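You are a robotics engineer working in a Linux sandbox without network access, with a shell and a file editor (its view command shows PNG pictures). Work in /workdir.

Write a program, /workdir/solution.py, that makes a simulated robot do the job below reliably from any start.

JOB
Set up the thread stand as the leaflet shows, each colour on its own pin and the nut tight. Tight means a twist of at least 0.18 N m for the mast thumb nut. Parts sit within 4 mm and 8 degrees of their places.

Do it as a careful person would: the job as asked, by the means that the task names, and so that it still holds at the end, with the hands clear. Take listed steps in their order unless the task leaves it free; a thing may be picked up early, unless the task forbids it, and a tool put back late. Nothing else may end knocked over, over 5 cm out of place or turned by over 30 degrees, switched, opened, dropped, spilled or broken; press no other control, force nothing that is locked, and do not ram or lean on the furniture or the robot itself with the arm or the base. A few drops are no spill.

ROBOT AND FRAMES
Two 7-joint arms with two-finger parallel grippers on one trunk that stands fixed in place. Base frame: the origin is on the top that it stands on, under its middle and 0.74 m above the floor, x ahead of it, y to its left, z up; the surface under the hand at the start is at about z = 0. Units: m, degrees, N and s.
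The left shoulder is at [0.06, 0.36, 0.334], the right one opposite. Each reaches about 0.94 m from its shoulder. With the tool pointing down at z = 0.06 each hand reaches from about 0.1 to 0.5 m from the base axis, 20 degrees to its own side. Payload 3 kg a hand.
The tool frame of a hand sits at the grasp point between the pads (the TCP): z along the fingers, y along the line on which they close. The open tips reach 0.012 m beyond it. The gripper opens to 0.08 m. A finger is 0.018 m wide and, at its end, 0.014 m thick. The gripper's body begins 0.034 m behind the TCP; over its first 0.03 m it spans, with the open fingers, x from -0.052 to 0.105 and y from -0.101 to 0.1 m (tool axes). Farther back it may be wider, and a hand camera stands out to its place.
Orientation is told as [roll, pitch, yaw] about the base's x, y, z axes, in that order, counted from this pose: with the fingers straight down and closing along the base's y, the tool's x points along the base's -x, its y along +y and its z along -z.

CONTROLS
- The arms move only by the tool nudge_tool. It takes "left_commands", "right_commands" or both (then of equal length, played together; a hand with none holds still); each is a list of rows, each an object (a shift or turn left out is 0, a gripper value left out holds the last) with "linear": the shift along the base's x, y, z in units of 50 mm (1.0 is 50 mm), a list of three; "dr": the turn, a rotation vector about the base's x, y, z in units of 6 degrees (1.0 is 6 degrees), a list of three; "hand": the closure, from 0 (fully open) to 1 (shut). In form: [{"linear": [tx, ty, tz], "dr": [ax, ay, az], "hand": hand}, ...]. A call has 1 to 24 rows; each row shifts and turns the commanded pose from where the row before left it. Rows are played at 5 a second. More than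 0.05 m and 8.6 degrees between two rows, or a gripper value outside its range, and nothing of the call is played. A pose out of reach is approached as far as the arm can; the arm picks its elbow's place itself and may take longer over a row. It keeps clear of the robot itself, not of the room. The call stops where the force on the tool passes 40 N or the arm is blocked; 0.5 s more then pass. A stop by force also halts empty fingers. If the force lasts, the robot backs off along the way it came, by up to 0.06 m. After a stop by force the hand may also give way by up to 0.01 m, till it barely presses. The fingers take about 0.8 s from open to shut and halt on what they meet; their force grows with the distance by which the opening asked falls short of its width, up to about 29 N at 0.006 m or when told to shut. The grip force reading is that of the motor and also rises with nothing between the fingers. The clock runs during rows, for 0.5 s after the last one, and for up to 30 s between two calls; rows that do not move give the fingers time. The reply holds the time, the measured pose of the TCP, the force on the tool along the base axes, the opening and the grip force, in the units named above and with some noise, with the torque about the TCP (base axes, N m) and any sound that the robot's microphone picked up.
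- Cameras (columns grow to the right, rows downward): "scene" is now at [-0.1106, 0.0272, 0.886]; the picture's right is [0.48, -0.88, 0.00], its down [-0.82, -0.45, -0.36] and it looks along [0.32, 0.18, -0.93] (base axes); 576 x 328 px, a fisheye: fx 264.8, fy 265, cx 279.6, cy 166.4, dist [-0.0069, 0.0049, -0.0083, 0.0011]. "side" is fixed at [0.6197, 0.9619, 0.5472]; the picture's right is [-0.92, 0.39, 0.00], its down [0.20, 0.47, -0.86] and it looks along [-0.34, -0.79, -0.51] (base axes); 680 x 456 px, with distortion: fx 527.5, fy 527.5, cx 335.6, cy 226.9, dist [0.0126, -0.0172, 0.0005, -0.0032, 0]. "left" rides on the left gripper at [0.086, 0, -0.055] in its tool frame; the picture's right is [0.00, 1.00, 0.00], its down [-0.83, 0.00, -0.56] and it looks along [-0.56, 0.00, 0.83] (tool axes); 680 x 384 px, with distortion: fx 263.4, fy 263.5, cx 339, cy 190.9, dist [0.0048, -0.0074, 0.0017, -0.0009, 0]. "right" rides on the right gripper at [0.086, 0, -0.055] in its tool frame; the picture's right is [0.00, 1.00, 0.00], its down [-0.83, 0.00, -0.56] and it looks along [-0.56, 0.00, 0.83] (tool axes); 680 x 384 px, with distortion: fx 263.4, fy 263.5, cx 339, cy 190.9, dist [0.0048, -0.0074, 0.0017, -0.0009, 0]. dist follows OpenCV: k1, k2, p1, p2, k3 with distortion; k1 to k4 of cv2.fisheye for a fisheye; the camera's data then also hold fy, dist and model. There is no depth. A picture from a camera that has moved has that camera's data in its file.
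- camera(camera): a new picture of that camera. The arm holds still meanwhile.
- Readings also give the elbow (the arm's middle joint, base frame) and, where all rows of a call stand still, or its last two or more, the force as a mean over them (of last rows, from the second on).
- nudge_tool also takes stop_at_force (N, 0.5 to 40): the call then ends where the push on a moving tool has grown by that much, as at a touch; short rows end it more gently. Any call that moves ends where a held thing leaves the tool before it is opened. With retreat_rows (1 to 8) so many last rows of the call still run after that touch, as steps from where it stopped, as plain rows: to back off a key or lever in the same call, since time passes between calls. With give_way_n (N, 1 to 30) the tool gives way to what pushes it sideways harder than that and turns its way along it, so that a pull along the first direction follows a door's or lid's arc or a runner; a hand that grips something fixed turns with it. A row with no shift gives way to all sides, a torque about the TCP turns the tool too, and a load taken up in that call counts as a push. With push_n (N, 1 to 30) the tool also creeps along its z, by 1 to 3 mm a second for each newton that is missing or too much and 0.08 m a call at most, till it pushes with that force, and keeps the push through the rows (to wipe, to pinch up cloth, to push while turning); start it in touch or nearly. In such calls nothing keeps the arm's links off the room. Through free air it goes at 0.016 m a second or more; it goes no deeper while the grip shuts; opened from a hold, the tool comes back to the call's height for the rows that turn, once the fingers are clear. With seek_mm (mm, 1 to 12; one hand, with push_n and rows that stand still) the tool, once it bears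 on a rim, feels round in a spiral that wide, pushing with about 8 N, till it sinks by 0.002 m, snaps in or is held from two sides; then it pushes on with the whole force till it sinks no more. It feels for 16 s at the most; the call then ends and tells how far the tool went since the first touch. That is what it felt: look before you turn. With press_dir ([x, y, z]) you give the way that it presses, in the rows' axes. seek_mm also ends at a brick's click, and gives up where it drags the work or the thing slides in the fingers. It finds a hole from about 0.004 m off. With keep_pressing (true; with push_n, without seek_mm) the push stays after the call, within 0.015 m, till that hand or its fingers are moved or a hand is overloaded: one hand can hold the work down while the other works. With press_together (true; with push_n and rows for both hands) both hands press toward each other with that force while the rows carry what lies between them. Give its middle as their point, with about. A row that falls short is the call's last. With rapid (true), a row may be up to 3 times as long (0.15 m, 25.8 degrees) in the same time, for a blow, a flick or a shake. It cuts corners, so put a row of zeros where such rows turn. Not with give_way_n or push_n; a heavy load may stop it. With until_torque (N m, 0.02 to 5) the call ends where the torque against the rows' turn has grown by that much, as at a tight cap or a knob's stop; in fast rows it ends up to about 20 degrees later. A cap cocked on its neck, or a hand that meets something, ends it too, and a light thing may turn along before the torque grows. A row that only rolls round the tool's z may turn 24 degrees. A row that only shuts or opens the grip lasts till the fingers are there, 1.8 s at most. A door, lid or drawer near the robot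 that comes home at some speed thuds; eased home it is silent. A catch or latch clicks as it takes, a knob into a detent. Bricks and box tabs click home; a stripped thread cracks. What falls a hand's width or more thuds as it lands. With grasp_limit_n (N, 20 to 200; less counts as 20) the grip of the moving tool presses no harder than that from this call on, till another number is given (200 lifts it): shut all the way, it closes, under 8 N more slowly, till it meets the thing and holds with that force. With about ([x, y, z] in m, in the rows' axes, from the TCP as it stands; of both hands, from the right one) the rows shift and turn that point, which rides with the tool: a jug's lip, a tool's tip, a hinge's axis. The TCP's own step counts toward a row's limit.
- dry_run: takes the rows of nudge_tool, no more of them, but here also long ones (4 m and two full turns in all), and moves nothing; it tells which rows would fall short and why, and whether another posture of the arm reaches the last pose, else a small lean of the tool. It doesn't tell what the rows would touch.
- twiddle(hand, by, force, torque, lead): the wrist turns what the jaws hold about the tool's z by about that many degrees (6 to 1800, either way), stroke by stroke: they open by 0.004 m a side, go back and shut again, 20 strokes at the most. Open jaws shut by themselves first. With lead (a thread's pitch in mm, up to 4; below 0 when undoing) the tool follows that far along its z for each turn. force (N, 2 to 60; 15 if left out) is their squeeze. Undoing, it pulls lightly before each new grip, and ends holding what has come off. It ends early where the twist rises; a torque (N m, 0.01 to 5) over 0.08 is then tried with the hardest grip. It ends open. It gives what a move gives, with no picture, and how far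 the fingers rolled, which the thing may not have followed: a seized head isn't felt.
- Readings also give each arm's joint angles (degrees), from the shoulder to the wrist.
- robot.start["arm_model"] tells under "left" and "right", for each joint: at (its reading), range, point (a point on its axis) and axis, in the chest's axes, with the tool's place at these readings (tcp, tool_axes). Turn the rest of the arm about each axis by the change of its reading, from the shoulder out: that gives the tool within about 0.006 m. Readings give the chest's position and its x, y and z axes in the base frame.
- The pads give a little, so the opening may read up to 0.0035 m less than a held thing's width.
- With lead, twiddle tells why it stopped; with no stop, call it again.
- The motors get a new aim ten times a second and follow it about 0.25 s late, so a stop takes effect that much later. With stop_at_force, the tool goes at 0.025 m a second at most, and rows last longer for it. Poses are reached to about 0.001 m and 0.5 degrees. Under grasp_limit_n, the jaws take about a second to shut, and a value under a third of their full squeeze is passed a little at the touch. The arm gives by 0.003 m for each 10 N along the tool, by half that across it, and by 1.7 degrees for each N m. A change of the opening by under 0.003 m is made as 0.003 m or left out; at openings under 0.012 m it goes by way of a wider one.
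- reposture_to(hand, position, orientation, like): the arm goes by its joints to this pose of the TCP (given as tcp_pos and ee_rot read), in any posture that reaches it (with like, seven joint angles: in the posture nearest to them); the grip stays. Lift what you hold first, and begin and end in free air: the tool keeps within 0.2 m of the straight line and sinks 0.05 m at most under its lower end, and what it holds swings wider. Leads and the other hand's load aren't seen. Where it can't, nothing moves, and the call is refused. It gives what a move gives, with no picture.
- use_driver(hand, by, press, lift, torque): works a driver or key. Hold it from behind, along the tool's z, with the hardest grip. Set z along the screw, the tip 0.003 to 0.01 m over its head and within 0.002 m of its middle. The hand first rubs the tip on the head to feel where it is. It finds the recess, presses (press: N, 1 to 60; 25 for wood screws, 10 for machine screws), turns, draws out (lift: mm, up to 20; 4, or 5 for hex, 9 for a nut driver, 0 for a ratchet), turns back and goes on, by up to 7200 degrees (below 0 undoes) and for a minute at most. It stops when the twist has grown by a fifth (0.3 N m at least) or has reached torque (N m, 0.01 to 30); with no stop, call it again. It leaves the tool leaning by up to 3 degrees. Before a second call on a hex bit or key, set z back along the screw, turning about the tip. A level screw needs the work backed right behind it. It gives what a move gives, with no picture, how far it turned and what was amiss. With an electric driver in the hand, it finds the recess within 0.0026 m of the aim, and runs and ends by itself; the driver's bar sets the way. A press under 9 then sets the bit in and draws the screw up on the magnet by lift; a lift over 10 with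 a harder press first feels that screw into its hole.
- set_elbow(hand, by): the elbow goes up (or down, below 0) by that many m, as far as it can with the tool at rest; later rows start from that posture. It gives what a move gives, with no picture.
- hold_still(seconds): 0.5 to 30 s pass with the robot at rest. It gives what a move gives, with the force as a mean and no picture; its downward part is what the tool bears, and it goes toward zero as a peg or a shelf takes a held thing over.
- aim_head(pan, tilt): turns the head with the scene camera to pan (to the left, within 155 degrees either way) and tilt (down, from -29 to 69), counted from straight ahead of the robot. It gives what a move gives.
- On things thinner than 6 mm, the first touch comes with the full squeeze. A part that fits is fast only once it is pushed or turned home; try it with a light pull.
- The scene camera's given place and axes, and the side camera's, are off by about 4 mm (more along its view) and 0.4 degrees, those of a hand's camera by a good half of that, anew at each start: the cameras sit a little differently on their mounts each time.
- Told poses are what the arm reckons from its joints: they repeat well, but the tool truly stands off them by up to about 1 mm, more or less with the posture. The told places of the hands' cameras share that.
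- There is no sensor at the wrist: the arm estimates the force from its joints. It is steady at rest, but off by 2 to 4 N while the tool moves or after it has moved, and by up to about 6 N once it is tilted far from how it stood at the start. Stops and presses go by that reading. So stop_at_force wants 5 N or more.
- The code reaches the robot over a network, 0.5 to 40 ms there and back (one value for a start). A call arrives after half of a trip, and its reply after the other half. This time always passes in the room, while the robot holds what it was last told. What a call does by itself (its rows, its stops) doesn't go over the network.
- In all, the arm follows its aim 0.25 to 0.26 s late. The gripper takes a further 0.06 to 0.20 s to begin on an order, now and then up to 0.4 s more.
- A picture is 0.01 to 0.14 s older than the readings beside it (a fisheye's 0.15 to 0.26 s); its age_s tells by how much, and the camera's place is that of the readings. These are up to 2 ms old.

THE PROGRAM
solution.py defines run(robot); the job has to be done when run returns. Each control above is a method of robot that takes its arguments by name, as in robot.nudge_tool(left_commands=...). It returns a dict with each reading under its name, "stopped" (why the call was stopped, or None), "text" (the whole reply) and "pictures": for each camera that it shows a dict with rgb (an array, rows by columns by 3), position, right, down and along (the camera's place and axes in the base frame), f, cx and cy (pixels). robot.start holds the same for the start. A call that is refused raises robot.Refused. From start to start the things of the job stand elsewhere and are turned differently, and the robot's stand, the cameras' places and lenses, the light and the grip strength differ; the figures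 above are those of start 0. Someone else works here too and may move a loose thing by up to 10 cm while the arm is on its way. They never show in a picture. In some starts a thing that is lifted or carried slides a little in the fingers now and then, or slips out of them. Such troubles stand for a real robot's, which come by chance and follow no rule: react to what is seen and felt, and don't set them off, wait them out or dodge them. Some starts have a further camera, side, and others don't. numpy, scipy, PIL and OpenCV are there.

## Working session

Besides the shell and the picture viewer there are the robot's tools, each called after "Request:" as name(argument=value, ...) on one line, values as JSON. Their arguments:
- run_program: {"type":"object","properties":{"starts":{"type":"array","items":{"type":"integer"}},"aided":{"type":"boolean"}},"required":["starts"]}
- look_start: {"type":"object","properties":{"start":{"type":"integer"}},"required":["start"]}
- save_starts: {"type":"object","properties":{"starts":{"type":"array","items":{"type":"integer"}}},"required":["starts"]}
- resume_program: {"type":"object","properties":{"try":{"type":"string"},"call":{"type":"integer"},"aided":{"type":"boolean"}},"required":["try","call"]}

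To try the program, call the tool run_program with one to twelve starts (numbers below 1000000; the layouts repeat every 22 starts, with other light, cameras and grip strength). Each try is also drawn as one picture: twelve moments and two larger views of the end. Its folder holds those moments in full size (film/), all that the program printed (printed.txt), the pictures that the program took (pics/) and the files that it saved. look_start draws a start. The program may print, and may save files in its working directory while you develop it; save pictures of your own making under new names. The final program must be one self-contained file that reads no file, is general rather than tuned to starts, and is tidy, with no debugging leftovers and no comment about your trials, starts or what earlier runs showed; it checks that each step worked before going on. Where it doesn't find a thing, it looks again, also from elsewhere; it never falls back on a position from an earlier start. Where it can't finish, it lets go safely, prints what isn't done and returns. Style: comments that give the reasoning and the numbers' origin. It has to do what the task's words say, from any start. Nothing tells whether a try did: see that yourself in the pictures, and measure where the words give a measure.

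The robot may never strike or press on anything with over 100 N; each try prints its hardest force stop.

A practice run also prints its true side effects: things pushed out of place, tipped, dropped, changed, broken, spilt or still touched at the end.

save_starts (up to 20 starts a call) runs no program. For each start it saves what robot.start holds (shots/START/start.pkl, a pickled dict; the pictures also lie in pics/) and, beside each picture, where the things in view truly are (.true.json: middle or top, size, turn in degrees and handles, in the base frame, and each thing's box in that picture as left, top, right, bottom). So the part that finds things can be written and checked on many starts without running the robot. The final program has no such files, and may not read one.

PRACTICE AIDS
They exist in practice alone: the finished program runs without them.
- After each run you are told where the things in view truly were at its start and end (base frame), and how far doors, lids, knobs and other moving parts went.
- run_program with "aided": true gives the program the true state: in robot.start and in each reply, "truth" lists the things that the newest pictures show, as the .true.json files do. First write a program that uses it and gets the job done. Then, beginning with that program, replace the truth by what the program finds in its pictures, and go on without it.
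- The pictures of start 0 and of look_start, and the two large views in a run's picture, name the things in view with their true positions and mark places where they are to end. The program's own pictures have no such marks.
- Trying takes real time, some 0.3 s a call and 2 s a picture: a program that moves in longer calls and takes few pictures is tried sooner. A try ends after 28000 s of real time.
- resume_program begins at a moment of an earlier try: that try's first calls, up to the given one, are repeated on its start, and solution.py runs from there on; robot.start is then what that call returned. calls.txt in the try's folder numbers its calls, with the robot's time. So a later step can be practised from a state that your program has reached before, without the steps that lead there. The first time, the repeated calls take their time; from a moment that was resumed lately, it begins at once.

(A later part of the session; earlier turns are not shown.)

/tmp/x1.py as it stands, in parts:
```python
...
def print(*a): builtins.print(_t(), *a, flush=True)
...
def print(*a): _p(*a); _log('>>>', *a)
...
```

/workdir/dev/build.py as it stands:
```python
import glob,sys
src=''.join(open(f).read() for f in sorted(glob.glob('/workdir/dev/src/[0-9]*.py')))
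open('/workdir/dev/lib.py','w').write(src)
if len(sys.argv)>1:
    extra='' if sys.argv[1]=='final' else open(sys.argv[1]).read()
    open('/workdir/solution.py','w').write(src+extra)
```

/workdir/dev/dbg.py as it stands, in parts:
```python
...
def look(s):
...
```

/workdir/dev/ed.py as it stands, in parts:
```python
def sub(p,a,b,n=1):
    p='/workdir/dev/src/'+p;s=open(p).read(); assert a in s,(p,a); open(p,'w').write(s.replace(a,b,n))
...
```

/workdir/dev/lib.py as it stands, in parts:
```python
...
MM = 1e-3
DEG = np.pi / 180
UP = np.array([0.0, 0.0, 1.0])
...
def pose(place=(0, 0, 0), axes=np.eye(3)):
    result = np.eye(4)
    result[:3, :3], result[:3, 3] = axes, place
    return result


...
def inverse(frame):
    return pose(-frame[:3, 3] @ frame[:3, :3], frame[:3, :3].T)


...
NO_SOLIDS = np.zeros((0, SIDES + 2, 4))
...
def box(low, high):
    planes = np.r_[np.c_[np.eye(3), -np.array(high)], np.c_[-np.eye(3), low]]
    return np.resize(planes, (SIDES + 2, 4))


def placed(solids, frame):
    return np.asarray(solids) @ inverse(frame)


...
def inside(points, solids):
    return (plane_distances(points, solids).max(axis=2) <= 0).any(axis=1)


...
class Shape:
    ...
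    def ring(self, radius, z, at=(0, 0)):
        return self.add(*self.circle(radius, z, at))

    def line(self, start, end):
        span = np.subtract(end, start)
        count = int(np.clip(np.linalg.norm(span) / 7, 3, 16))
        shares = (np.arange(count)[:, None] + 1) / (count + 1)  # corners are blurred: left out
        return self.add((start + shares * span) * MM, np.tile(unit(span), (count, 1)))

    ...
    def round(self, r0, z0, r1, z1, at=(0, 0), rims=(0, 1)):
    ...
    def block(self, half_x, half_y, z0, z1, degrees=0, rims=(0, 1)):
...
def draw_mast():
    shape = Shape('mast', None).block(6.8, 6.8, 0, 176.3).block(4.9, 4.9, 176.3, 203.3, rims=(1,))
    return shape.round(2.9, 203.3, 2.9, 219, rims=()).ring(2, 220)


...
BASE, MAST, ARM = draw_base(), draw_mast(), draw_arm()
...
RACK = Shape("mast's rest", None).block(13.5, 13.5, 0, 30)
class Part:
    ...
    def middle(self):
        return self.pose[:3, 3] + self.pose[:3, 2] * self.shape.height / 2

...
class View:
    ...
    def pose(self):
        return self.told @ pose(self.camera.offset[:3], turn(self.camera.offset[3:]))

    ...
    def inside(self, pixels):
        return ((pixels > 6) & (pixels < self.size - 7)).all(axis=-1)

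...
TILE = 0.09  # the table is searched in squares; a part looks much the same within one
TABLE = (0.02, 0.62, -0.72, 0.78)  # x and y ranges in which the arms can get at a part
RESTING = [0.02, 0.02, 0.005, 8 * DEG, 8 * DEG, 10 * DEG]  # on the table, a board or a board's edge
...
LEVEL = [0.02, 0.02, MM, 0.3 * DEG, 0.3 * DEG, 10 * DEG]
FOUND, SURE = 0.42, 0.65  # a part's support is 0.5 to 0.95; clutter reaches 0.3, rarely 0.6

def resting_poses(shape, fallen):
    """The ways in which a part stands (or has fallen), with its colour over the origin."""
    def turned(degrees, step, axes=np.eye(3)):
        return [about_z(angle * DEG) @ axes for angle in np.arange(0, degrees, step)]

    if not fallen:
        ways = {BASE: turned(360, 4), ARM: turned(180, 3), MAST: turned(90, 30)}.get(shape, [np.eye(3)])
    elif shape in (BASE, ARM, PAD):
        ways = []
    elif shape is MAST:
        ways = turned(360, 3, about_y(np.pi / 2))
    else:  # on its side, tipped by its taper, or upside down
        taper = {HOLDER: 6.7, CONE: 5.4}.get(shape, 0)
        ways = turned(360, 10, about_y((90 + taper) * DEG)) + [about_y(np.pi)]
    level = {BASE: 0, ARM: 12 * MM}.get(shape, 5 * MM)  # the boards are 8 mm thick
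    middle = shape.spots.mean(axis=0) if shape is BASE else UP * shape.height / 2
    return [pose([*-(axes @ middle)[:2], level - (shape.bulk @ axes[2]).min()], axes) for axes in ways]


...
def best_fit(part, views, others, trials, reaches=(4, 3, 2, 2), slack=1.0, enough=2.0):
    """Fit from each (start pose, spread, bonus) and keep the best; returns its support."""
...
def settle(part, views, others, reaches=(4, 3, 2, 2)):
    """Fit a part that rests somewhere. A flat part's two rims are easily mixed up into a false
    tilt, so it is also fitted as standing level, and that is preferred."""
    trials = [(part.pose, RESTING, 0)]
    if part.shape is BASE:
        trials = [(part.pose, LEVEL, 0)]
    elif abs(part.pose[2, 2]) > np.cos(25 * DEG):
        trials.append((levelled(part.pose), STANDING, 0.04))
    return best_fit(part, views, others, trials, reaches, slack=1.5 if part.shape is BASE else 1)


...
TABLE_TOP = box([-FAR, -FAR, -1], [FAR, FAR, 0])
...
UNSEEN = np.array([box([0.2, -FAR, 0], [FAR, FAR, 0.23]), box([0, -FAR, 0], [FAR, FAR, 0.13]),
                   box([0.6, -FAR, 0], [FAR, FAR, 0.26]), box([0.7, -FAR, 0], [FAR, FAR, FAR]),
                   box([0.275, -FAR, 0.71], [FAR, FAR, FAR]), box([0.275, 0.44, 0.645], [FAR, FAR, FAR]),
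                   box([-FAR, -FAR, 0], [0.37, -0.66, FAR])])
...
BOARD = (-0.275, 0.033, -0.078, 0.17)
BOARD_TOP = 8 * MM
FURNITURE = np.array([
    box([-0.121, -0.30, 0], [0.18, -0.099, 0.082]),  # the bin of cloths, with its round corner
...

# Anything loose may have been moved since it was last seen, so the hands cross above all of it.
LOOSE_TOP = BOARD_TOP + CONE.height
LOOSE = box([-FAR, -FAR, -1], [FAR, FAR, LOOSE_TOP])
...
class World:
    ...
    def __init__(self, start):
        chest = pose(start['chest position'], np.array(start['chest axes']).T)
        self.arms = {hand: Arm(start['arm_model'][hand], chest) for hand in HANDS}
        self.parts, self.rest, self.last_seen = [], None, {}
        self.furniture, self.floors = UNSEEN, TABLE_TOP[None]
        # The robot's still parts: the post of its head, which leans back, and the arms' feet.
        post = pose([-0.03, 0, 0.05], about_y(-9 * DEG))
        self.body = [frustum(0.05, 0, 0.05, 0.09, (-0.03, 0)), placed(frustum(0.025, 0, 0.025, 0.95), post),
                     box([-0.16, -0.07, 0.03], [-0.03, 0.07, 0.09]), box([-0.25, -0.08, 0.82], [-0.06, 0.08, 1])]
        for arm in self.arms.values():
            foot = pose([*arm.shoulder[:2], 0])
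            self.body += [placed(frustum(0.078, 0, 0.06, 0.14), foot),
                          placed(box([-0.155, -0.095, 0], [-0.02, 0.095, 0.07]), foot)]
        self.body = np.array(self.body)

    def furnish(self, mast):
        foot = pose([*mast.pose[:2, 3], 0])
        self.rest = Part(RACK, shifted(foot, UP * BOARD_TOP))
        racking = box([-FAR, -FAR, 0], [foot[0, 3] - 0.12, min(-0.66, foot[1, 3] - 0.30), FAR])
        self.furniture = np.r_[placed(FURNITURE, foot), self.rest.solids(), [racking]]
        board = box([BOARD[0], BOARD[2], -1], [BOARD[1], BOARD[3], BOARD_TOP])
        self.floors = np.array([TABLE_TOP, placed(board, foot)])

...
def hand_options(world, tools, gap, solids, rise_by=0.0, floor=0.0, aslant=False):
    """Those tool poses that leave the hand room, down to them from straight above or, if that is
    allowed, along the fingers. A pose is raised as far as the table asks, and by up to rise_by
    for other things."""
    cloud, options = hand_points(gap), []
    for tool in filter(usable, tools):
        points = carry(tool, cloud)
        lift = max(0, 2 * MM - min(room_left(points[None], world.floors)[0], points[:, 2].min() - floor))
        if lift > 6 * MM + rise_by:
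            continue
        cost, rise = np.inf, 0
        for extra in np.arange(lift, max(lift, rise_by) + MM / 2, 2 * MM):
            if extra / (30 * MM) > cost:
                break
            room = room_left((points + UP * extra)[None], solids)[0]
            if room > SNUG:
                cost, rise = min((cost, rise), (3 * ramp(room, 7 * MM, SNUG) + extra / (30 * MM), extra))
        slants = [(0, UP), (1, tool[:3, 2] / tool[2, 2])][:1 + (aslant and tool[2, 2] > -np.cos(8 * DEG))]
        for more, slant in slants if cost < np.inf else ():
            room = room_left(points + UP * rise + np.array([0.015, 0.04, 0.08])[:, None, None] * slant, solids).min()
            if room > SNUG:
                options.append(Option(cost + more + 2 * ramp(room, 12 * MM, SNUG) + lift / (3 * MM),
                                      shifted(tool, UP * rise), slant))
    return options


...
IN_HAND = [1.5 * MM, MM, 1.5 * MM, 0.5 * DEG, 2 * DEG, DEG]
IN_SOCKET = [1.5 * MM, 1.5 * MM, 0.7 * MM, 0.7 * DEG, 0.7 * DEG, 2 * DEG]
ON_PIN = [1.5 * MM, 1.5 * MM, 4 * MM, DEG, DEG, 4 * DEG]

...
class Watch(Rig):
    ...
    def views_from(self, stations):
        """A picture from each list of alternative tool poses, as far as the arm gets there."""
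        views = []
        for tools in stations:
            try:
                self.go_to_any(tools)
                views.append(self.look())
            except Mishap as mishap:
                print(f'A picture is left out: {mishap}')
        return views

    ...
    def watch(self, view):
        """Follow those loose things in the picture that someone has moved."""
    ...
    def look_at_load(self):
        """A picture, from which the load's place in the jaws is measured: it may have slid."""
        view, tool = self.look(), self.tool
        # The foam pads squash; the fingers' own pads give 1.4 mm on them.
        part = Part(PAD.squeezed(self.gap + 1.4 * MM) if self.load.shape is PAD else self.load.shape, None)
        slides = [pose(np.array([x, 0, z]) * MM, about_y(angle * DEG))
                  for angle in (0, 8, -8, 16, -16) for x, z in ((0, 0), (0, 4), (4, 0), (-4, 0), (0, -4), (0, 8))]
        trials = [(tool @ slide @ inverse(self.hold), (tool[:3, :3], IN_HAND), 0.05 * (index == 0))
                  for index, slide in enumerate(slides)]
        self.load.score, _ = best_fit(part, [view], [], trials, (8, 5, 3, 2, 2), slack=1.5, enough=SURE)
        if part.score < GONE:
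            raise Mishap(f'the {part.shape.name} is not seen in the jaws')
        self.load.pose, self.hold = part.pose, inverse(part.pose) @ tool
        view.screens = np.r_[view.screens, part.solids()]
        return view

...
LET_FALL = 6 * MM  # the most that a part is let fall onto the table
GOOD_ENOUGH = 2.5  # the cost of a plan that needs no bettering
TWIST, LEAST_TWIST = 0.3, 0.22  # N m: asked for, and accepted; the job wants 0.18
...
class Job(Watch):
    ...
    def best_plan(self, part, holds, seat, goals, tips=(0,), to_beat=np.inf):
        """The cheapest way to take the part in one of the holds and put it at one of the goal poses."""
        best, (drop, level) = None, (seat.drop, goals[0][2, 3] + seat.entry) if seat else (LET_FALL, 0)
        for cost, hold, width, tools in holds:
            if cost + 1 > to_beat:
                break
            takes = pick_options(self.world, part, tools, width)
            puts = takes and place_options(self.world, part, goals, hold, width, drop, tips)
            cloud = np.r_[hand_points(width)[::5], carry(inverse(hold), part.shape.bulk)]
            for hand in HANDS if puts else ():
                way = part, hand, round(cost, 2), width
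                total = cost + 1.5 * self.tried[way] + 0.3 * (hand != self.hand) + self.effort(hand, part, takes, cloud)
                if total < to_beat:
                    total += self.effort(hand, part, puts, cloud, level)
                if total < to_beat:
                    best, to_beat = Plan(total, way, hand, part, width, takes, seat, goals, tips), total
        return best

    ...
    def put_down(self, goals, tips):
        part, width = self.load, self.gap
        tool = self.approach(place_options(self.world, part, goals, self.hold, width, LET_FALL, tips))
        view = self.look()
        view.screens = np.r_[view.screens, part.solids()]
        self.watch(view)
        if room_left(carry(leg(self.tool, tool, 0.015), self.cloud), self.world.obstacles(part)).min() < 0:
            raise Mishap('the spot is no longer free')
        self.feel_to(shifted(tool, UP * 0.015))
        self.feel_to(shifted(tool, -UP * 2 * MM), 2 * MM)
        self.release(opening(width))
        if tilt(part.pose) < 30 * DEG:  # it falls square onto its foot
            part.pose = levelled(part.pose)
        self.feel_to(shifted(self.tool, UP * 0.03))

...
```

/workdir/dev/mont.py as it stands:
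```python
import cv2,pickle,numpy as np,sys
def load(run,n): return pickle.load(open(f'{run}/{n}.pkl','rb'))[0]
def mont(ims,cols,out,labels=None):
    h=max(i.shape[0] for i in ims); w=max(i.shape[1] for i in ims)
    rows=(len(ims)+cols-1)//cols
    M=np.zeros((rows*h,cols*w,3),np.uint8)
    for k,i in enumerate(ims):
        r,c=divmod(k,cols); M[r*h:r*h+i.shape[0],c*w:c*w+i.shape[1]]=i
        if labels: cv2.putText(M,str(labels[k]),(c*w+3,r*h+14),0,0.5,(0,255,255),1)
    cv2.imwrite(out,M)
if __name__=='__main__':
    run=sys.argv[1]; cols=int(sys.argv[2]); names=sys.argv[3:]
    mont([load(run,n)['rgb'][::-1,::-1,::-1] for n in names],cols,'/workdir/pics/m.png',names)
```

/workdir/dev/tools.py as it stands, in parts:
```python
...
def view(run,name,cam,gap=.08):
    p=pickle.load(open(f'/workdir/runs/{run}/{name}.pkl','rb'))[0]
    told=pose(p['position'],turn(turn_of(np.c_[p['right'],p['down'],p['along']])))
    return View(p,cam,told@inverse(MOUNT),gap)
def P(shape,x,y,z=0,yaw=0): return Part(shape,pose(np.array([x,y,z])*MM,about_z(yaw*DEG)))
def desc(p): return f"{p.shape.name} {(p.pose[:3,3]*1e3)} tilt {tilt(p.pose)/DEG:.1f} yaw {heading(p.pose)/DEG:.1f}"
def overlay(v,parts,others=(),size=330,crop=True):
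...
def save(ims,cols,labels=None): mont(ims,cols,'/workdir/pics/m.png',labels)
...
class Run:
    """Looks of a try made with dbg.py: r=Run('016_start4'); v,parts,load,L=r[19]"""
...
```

View /workdir/pics/m.png

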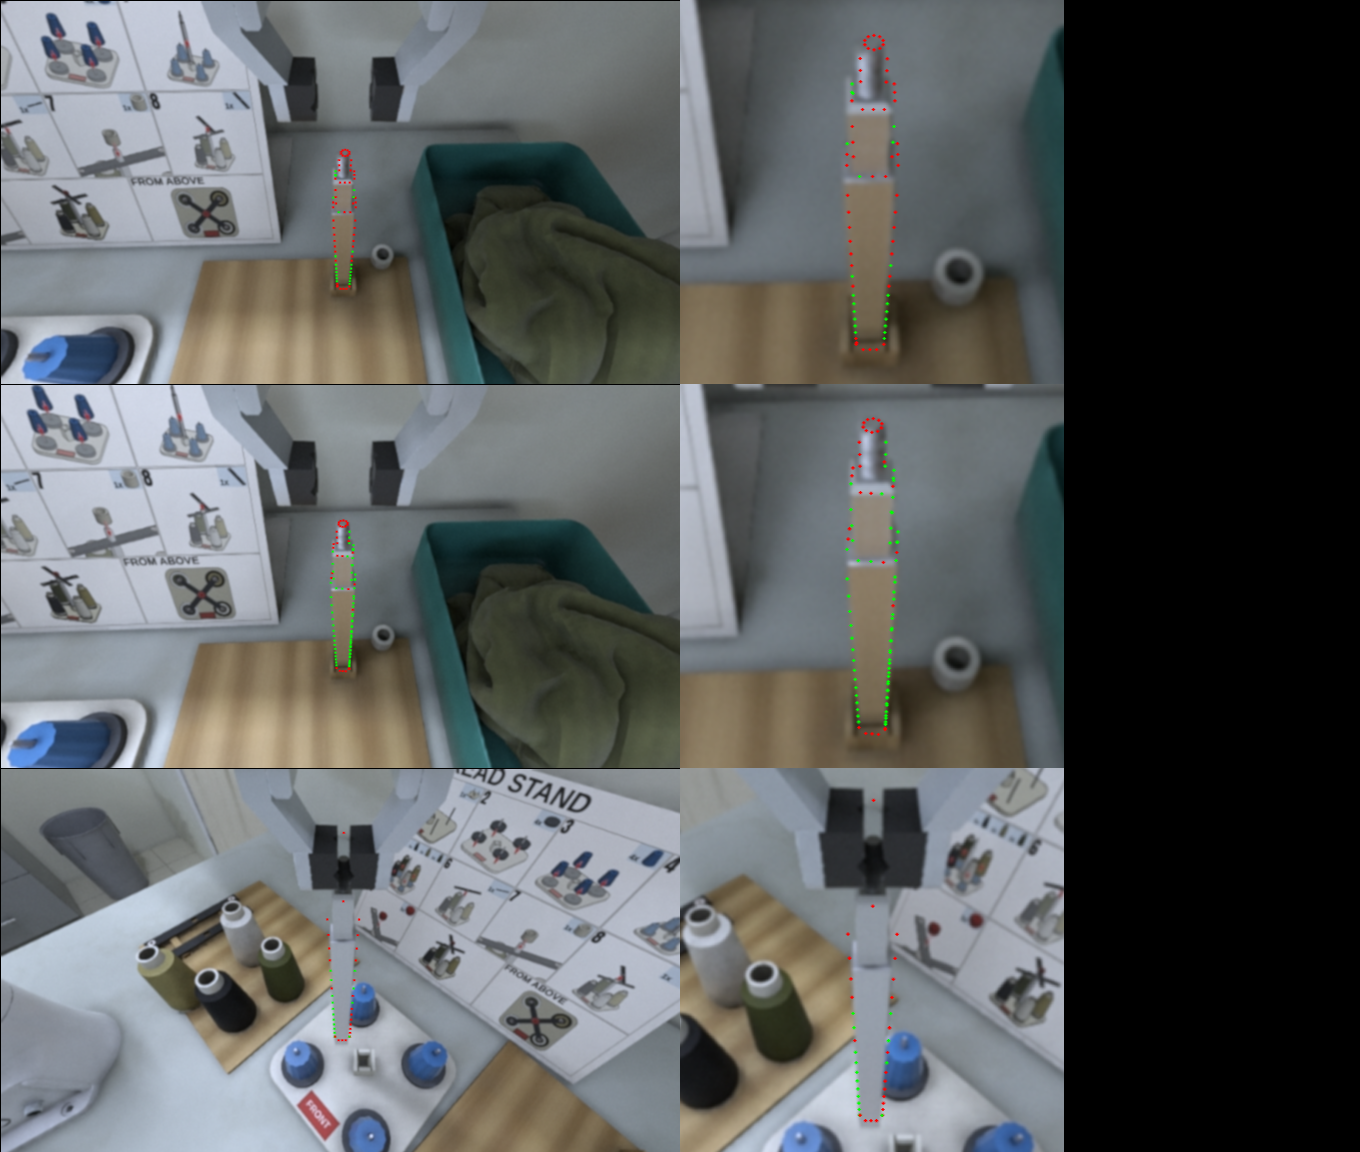

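```bash
cd /workdir/dev; cat ed.py; export OMP_NUM_THREADS=1; python3 - <<'EOF'
from ed import *
sub('2_shapes','''    def line(self, start, end):
        span = np.subtract(end, start)
        count = int(np.clip(np.linalg.norm(span) / 7, 3, 16))
''','''    def line(self, start, end):
        span = np.subtract(end, start)
        count = int(np.clip(np.linalg.norm(span) / 7, 5, 12))  # short edges tell where a long part ends
''')
sub('4_search','''{BASE: turned(360, 4), ARM: turned(180, 3), MAST: turned(90, 30)}''','''{BASE: turned(360, 4), ARM: turned(180, 3)}''')
sub('4_search','''FOUND, SURE =''','''SQUARE = [0.02, 0.02, 0.5 * MM, 0.1 * DEG, 0.1 * DEG, 0.1 * DEG]
FOUND, SURE =''')
sub('4_search','''    elif abs(part.pose[2, 2]) > np.cos(25 * DEG):''','''    elif part.shape is MAST and part.pose[0, 0] + part.pose[2, 2] > 1.95:  # its rest holds it square to the table
        trials = [(pose([part.pose[0, 3] + ahead, part.pose[1, 3], BOARD_TOP]), SQUARE, 0) for ahead in (0, 3 * MM, -3 * MM)]
    elif abs(part.pose[2, 2]) > np.cos(25 * DEG):''')
sub('6_room','''BOARD_TOP = 8 * MM
''','')
sub('4_search','''TABLE = (''','''BOARD_TOP = 8 * MM  # most parts are laid out on two boards
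TABLE = (''')
sub('4_search','''get(shape, 5 * MM)  # the boards are 8 mm thick''','''get(shape, 5 * MM)''')
EOF
python3 build.py; python3 - <<'EOF'
from tools import *
r=Run('018_start5')
ims=[]
vs=[r[n][0] for n in (58,59)]
v,parts,load,l=r[58]
m=[p for p in parts if p.shape is MAST][0]
print(desc(m),settle(m,vs,[P(RACK,483,-245,8)],(6,4,3,2)),desc(m))
for v in vs: ims.append(overlay(v,[m],size=384))
for n in range(1,17):
    v=r[n][0]; q=P(MAST,483,-245,8); s=settle(q,[v],[P(RACK,483,-245,8)],(6,4,3,2))
    if s[1]>.5: print(n,np.round(s,2).tolist(),desc(q)); ims.append(overlay(v,[q],size=384))
save(ims[:8],4)
EOF
```

```text
def sub(p,a,b,n=1):
    p='/workdir/dev/src/'+p;s=open(p).read(); assert a in s,(p,a); open(p,'w').write(s.replace(a,b,n))
def cut(p,a,b,new):
    p='/workdir/dev/src/'+p;s=open(p).read(); i=s.index(a);j=s.index(b,i+1) if b else len(s); open(p,'w').write(s[:i]+new+s[j:])
mast [ 486.1 -244.5    9.2] tilt 0.1 yaw -1.1 (np.float64(0.7575755610235644), np.float64(1.7777777777777777)) mast [ 485.7 -244.6    8.5] tilt 0.1 yaw -3.9
4 [0.68, 0.85] mast [ 482.6 -244.2    6.5] tilt 0.0 yaw 0.6
5 [0.62, 0.84] mast [ 488.6 -246.3    3.5] tilt 0.0 yaw -5.2
6 [0.71, 0.62] mast [ 484.8 -245.9    7.9] tilt 0.0 yaw -0.6Traceback (most recent call last):
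  File "<stdin>", line 2, in <module>
  File "/workdir/dev/ed.py", line 2, in sub
    p='/workdir/dev/src/'+p;s=open(p).read(); assert a in s,(p,a); open(p,'w').write(s.replace(a,b,n))
                              ~~~~^^^
FileNotFoundError: [Errno 2] No such file or directory: '/workdir/dev/src/2_shapes'
```

View /workdir/pics/m.png

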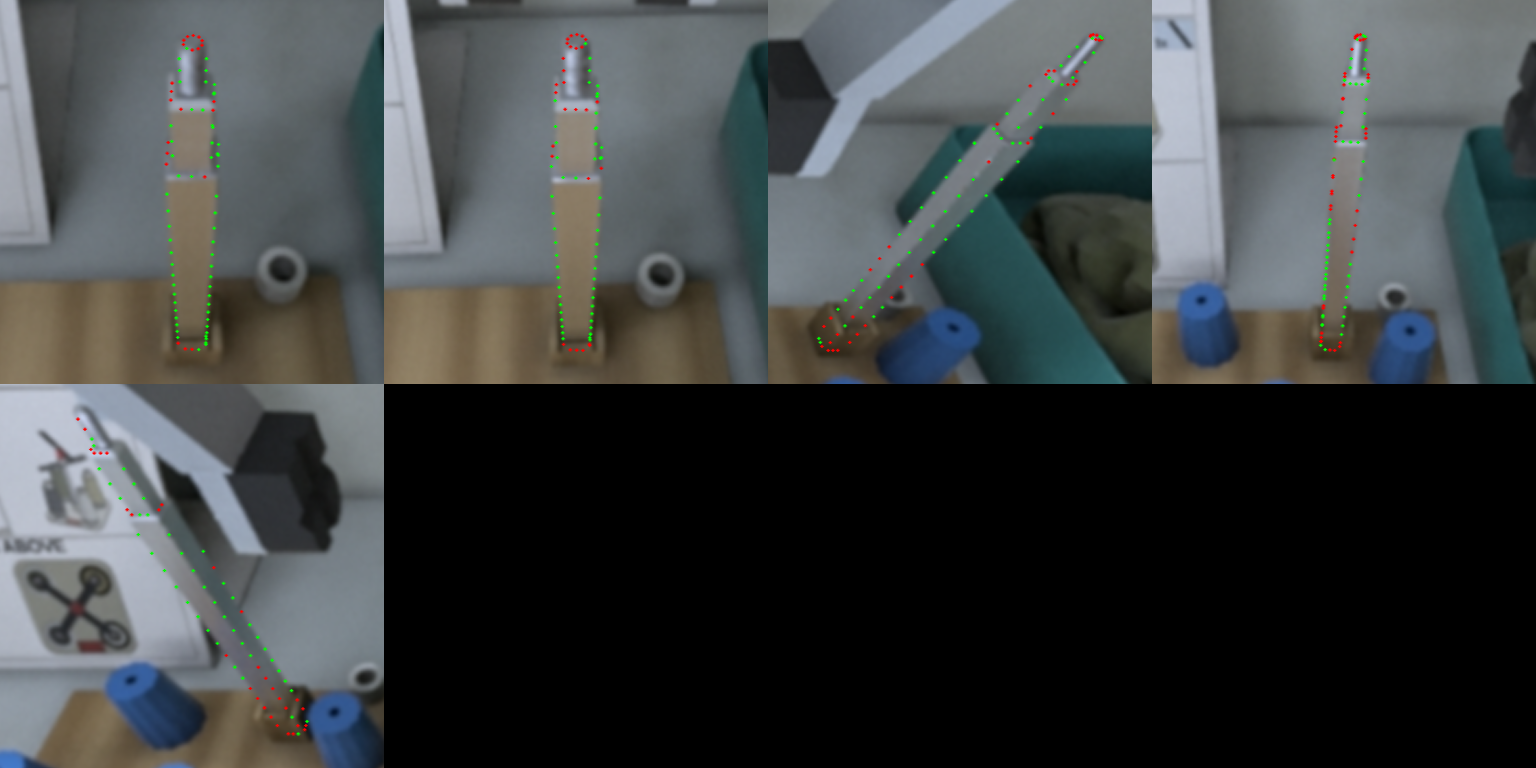

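```bash
cd /workdir/dev; sed -i "s#p='/workdir/dev/src/'+p;#p='/workdir/dev/src/'+p.removesuffix('.py')+'.py';#" ed.py; export OMP_NUM_THREADS=1; python3 - <<'EOF'
from ed import *
sub('2_shapes','''        count = int(np.clip(np.linalg.norm(span) / 7, 3, 16))
''','''        count = int(np.clip(np.linalg.norm(span) / 7, 5, 12))  # short edges tell where a long part ends
''')
sub('2_shapes','''block(4.9, 4.9, 176.3, 203.3, rims=(1,))''','''block(4.9, 4.9, 176.3, 203.3)''')
sub('4_search','''{BASE: turned(360, 4), ARM: turned(180, 3), MAST: turned(90, 30)}''','''{BASE: turned(360, 4), ARM: turned(180, 3)}''')
sub('4_search','''FOUND, SURE =''','''SQUARE = [0.02, 0.02, 0.5 * MM, 0.1 * DEG, 0.1 * DEG, 0.1 * DEG]
FOUND, SURE =''')
sub('4_search','''    elif abs(part.pose[2, 2]) > np.cos(25 * DEG):''','''    elif part.shape is MAST and part.pose[0, 0] + part.pose[2, 2] > 1.95:  # its rest holds it square to the table
        trials = [(pose([part.pose[0, 3] + ahead, part.pose[1, 3], BOARD_TOP]), SQUARE, 0) for ahead in (0, 3 * MM, -3 * MM)]
    elif abs(part.pose[2, 2]) > np.cos(25 * DEG):''')
sub('6_room','''BOARD_TOP = 8 * MM
''','')
sub('4_search','''TABLE = (''','''BOARD_TOP = 8 * MM  # most parts are laid out on two boards
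TABLE = (''')
sub('4_search','''get(shape, 5 * MM)  # the boards are 8 mm thick''','''get(shape, 5 * MM)''')
EOF
python3 build.py; python3 - <<'EOF'
from tools import *
r=Run('018_start5')
ims=[]
vs=[r[n][0] for n in (58,59)]
v,parts,load,l=r[58]
m=[p for p in parts if p.shape is MAST][0];R=[P(RACK,483,-245,8)]
print(desc(m),settle(m,vs,R,(6,4,3,2)),desc(m))
for v in vs: ims.append(overlay(v,[m],R,size=500))
for n in range(1,17):
    v=r[n][0]; q=P(MAST,483,-245,8); s=settle(q,[v],R,(6,4,3,2))
    if s[1]>.5: print(n,np.round(s,2).tolist(),desc(q)); ims.append(overlay(v,[q],R,size=500))
save(ims[:3],3)
EOF
```

```text
mast [ 486.1 -244.5    9.2] tilt 0.1 yaw -1.1 (np.float64(0.6836548173422826), np.float64(1.7703296703296703)) mast [ 484.5 -244.     8.7] tilt 0.1 yaw -0.0
4 [0.64, 0.86] mast [ 480.9 -242.4    7.8] tilt 0.0 yaw 0.0
5 [0.56, 0.87] mast [ 480.8 -245.1    7.9] tilt 0.0 yaw -0.0
6 [0.67, 0.6] mast [ 481.8 -248.3    7.8] tilt 0.0 yaw -0.0
```

View /workdir/pics/m.png

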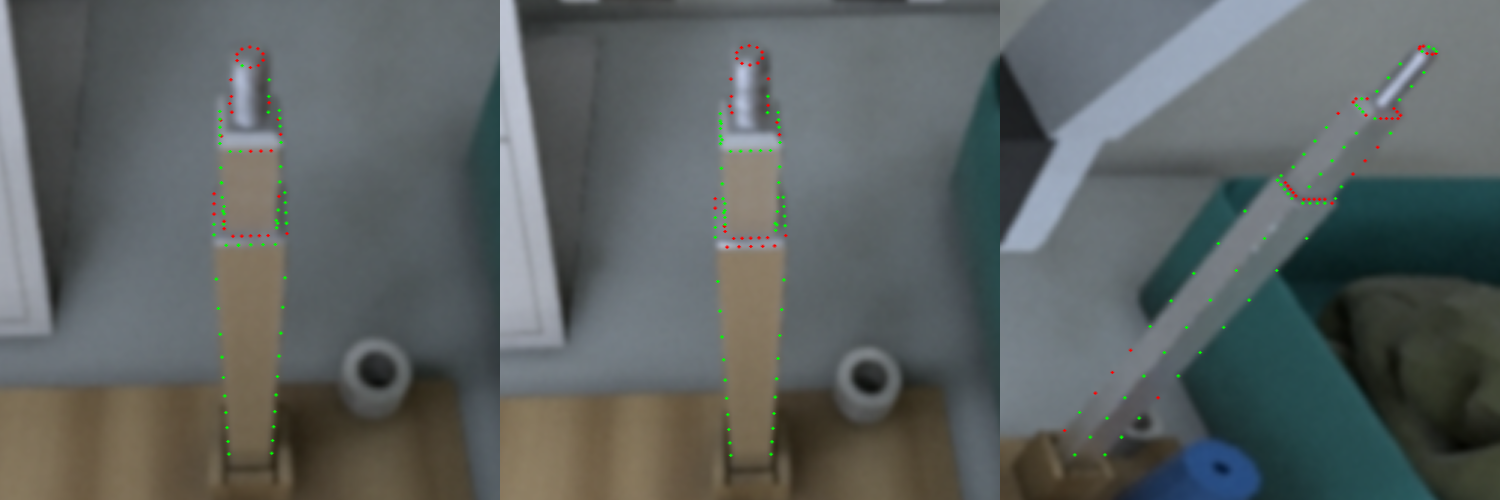

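```bash
cd /workdir/dev; export OMP_NUM_THREADS=1; python3 - <<'EOF'
from ed import *
sub('2_shapes','''block(4.9, 4.9, 176.3, 203.3)''','''block(4.9, 4.9, 176.3, 203.3, rims=(1,))''')
sub('2_shapes','''round(2.9, 203.3, 2.9, 219, rims=()).ring(2, 220)''','''round(2.9, 203.3, 2.9, 220, rims=())''')
# blind views
sub('9b_job','''            views.append(self.look())
            self.watch(views[-1])
''','''            view = self.look()
            if not views or view.light > 0.4 * views[0].light:  # or else the lens is against a cloth
                views.append(view)
                self.watch(view)
''')
sub('9b_job','''way = part, hand, round(cost, 2), width''','''way = part.shape, *np.round(part.middle[:2] / 0.04), hand, round(cost, 2), width''')
# cloth as a soft cost
sub('6_room','''
# Anything loose''','''CLOTHS = box([-0.13, -0.29, 0], [0.17, -0.11, 0.16])  # they heap over the bin's rim; soft, but they blind a camera

# Anything loose''')
sub('6_room','''        self.furniture, self.floors = UNSEEN, TABLE_TOP[None]''','''        self.furniture, self.floors, self.cloths = UNSEEN, TABLE_TOP[None], NO_SOLIDS''')
sub('6_room','''        self.floors = np.array([TABLE_TOP, placed(board, foot)])''','''        self.floors, self.cloths = np.array([TABLE_TOP, placed(board, foot)]), placed([CLOTHS], foot)''')
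sub('7_grips','''        slants = [(0, UP)''','''        cost += 1.5 * inside(points[::8], world.cloths).any()
        slants = [(0, UP)''')
sub('9a_watch','''                  for angle in (0, 8, -8, 16, -16) for x, z in ((0, 0), (0, 4), (4, 0), (-4, 0), (0, -4), (0, 8))]''',
'''                  for angle in (0, 8, -8, 16, -16) for x, z in SLIDES]''')
sub('9a_watch','''ON_PIN =''','''SLIDES = [(0, 0), (0, 4), (4, 0), (-4, 0), (0, -4), (0, 8), (0, 14), (0, 20), (0, 27), (0, 34)]  # mm along x and z
ON_PIN =''')
sub('9b_job','GOOD_ENOUGH = 2.5','GOOD_ENOUGH = 3.3')
EOF
python3 build.py; python3 build.py dbg.py; python3 - <<'EOF'
from tools import *
r=Run('018_start5')
v,parts,load,l=r[60]
tool=l['tool'];hold=l['hold']
for z in (0,4,8,14,20,27,34):
    p=Part(MAST,None)
    s=best_fit(p,[v],[],[(tool@pose([0,0,z*MM])@inverse(hold),(tool[:3,:3],IN_HAND),0)],(8,5,3,2,2),1.5)
    print(z,np.round(s,2).tolist(),desc(p),(inverse(p.pose)@tool)[:3,3]*1e3)
EOF
```

```text
0 [0.87, 0.42] mast [333.1  69.7 142.3] tilt 4.3 yaw 44.9 [-11.7  -0.1 196.1]
4 [0.79, 0.42] mast [333.2  69.9 141.4] tilt 5.5 yaw 45.0 [-16.4  -0.1 196.6]
8 [0.72, 0.53] mast [334.8  71.4 134.2] tilt 2.4 yaw 45.0 [ -8.1  -0.1 204.3]
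14 [0.67, 0.64] mast [335.8  72.6 129. ] tilt 1.4 yaw 45.7 [ -6.1  -0.  209.6]
20 [0.74, 0.7] mast [337.2  74.  122.3] tilt 0.5 yaw 45.3 [ -1.3   0.2 216.4]
27 [0.89, 0.73] mast [338.4  75.1 116.4] tilt 0.2 yaw 44.6 [ -4.4   0.1 222.3]
34 [0.91, 0.72] mast [338.9  75.6 113.6] tilt 0.5 yaw 44.4 [ -7.   -0.1 225. ]
```

Request:
run_program(starts=[4,5], aided=true)

```text
start 4: the program ran to its end; ended at 373 s after 242 calls; force stops 0; side effects: none; picture: runs/019_start4/film.png
truly, at the start (base frame, m): thread stand base middle [0.417, 0.143, 0.045], turned -91.0 degrees; cone pad middle [0.22, -0.001, 0.013], turned 4.0 degrees; cone holder middle [0.42, -0.01, 0.033], turned -90.0 degrees; overlock cone middle [0.345, 0.338, 0.067], turned -91.0 degrees; cone pad middle [0.343, -0.095, 0.013], turned -79.0 degrees; cone holder middle [0.415, -0.09, 0.033], turned -90.0 degrees; overlock cone middle [0.271, 0.444, 0.067], turned 114.0 degrees; cone pad middle [0.148, -0.191, 0.005], turned -31.0 degrees; cone holder middle [0.45, -0.193, 0.033], turned 158.0 degrees; overlock cone middle [0.251, 0.34, 0.067], turned -91.0 degrees; cone pad middle [0.34, -0.012, 0.013], turned -90.0 degrees; cone holder middle [0.485, -0.06, 0.033], turned -90.0 degrees; overlock cone middle [0.38, 0.428, 0.067], turned -27.0 degrees; square mast middle [0.483, -0.145, 0.118], turned -90.0 degrees; thread guide arm middle [0.312, 0.527, 0.018], turned -1.0 degrees; thread guide arm middle [0.313, 0.577, 0.018], turned -1.0 degrees
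truly, at the end (base frame, m): thread stand base middle [0.417, 0.143, 0.045], turned -91.0 degrees; cone pad middle [0.357, 0.086, 0.019], turned -5.0 degrees; cone holder middle [0.42, -0.01, 0.033], turned -90.0 degrees; overlock cone middle [0.345, 0.338, 0.067], turned -91.0 degrees; cone pad middle [0.376, 0.138, 0.035], turned 84.0 degrees; cone holder middle [0.415, -0.09, 0.033], turned -90.0 degrees; overlock cone middle [0.271, 0.444, 0.067], turned 114.0 degrees; cone pad middle [0.475, 0.201, 0.019], turned 35.0 degrees; cone holder middle [0.45, -0.193, 0.033], turned 158.0 degrees; overlock cone middle [0.251, 0.34, 0.067], turned -91.0 degrees; cone pad middle [0.36, 0.202, 0.019], turned -65.0 degrees; cone holder middle [0.485, -0.06, 0.033], turned -90.0 degrees; overlock cone middle [0.38, 0.428, 0.067], turned -27.0 degrees; square mast middle [0.483, -0.145, 0.118], turned -90.0 degrees; thread guide arm middle [0.312, 0.527, 0.018], turned -1.0 degrees; thread guide arm middle [0.313, 0.577, 0.018], turned -1.0 degrees
[  75.5   22 c53 p16] survey 18 parts
[ 124.3   25 c73 p20] The pad for black has met the rim of its seat.
[ 132.4   25 c79 p21] The pad for black has met the rim of its seat.
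[ 140.3   25 c85 p22] The pad for black has met the rim of its seat.
[ 154.1   25 c94 p24] The pad for black is on.
[ 183.0   28 c106 p26] Once more: the pad has slipped out of the fingers.
[ 227.5   31 c129 p31] The pad for white is on.
[ 287.6   35 c159 p36] The pad for green is on.
[ 364.7   51 c233 p63] Stopping: a pad was not found.
[ 372.8   51 c234 p63] END

start 5: the program ran to its end; ended at 1110 s after 674 calls; force stops 0; side effects: none; picture: runs/019_start5/film.png
truly, at the start (base frame, m): thread stand base middle [0.355, 0.05, 0.045], turned -90.0 degrees; cone pad middle [0.253, -0.112, 0.013], turned -90.0 degrees; cone holder middle [0.42, -0.11, 0.033], turned -90.0 degrees; overlock cone middle [0.357, 0.222, 0.067], turned -90.0 degrees; cone pad middle [0.253, -0.2, 0.013], turned -90.0 degrees; cone holder middle [0.411, -0.21, 0.033], turned 127.0 degrees; overlock cone middle [0.237, 0.321, 0.067], turned 175.0 degrees; cone pad middle [0.14, -0.221, 0.005], turned -167.0 degrees; cone holder middle [0.461, -0.291, 0.033], turned 86.0 degrees; overlock cone middle [0.273, 0.236, 0.067], turned 163.0 degrees; cone pad middle [0.34, -0.112, 0.013], turned -90.0 degrees; cone holder middle [0.485, -0.16, 0.033], turned -90.0 degrees; overlock cone middle [0.357, 0.318, 0.067], turned -90.0 degrees; square mast middle [0.483, -0.245, 0.118], turned -90.0 degrees; thread guide arm middle [0.32, 0.41, 0.018], turned 0.0 degrees; thread guide arm middle [0.32, 0.46, 0.018], turned 0.0 degrees
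truly, at the end (base frame, m): thread stand base middle [0.355, 0.05, 0.045], turned -90.0 degrees; cone pad middle [0.412, 0.108, 0.019], turned -30.0 degrees; cone holder middle [0.297, 0.108, 0.049], turned -60.0 degrees; overlock cone middle [0.412, 0.109, 0.083], turned -70.0 degrees; cone pad middle [0.297, -0.007, 0.019], turned -81.0 degrees; cone holder middle [0.297, -0.009, 0.049], turned 157.0 degrees; overlock cone middle [0.414, -0.008, 0.083], turned -146.0 degrees; cone pad middle [0.413, -0.007, 0.019], turned -85.0 degrees; cone holder middle [0.413, -0.007, 0.049], turned 127.0 degrees; overlock cone middle [0.296, 0.109, 0.083], turned 154.0 degrees; cone pad middle [0.296, 0.108, 0.019], turned -31.0 degrees; cone holder middle [0.413, 0.108, 0.049], turned -70.0 degrees; overlock cone middle [0.297, -0.007, 0.083], turned -70.0 degrees; square mast middle [0.355, 0.05, 0.124], turned -45.0 degrees; thread guide arm middle [0.355, 0.05, 0.217], turned 44.0 degrees; thread guide arm middle [0.355, 0.05, 0.193], turned -44.0 degrees
[  64.4   32 c50 p16] survey 18 parts
[ 130.4   39 c71 p21] The pad for black is on.
[ 189.0   42 c102 p26] The pad for white is on.
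[ 206.5   45 c110 p28] Once more: the jaws did not get hold of a pad.
[ 224.9   52 c118 p29] A pad has been moved by 52 mm.
[ 224.9   52 c118 p29] Once more: things have changed round a pad.
[ 279.3   55 c145 p34] The pad for green is on.
[ 285.1   58 c148 p34] Once more: reposture_to was refused: it found no way there; nothing moved.
[ 331.2   62 c171 p39] The pad for khaki is on.
[ 381.6   64 c200 p44] The holder for black is on.
[ 427.7   66 c225 p49] The holder for white is on.
[ 483.6   67 c256 p54] The holder for green is on.
[ 535.4   69 c285 p59] The holder for khaki is on.
[ 586.1   70 c317 p66] The mast is on.
[ 634.5   79 c340 p71] The black is on.
[ 679.7   87 c363 p76] The green is on.
[ 725.5   91 c389 p81] The white is on.
[ 777.8   95 c420 p87] Once more: the base is not where it was.
[ 826.3   97 c446 p92] The lower guide arm is on.
[ 852.1   98 c461 p94] Once more: the spacer has slipped out of the fingers.
[ 924.1  100 c504 p103] The spacer is on.
[ 969.4  102 c529 p108] Once more: the mast is not where it was.
[ 999.2  102 c545 p111] Once more: the seat of the nut has moved.
[1016.4  103 c561 p115] The nut has met the rim of its seat.
[1021.2  103 c567 p117] Once more: the mast is not where it was.
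[1041.8  104 c587 p122] The nut has met the rim of its seat.
[1051.3  104 c599 p126] Once more: the nut does not come to rest over its seat.
[1088.8  105 c618 p128] Once more: things have changed round a nut.
[1090.3  106 c620 p129] A nut has been moved by 9 mm.
[1090.3  106 c620 p129] Once more: things have changed round a nut.
[1091.8  107 c622 p130] Once more: things have changed round a nut.
[1093.9  107 c624 p131] Once more: things have changed round a nut.
[1095.7  107 c626 p132] Once more: things have changed round a nut.
[1095.7  110 c626 p132] Once more: no way is found to take a nut.
[1095.7  112 c626 p132] Once more: no way is found to take a nut.
[1095.7  115 c626 p132] Once more: no way is found to take a nut.
[1095.7  117 c626 p132] Once more: no way is found to take a nut.
[1095.7  117 c626 p132] Stopping: the tries are used up.
[1109.8  117 c629 p132] END
```

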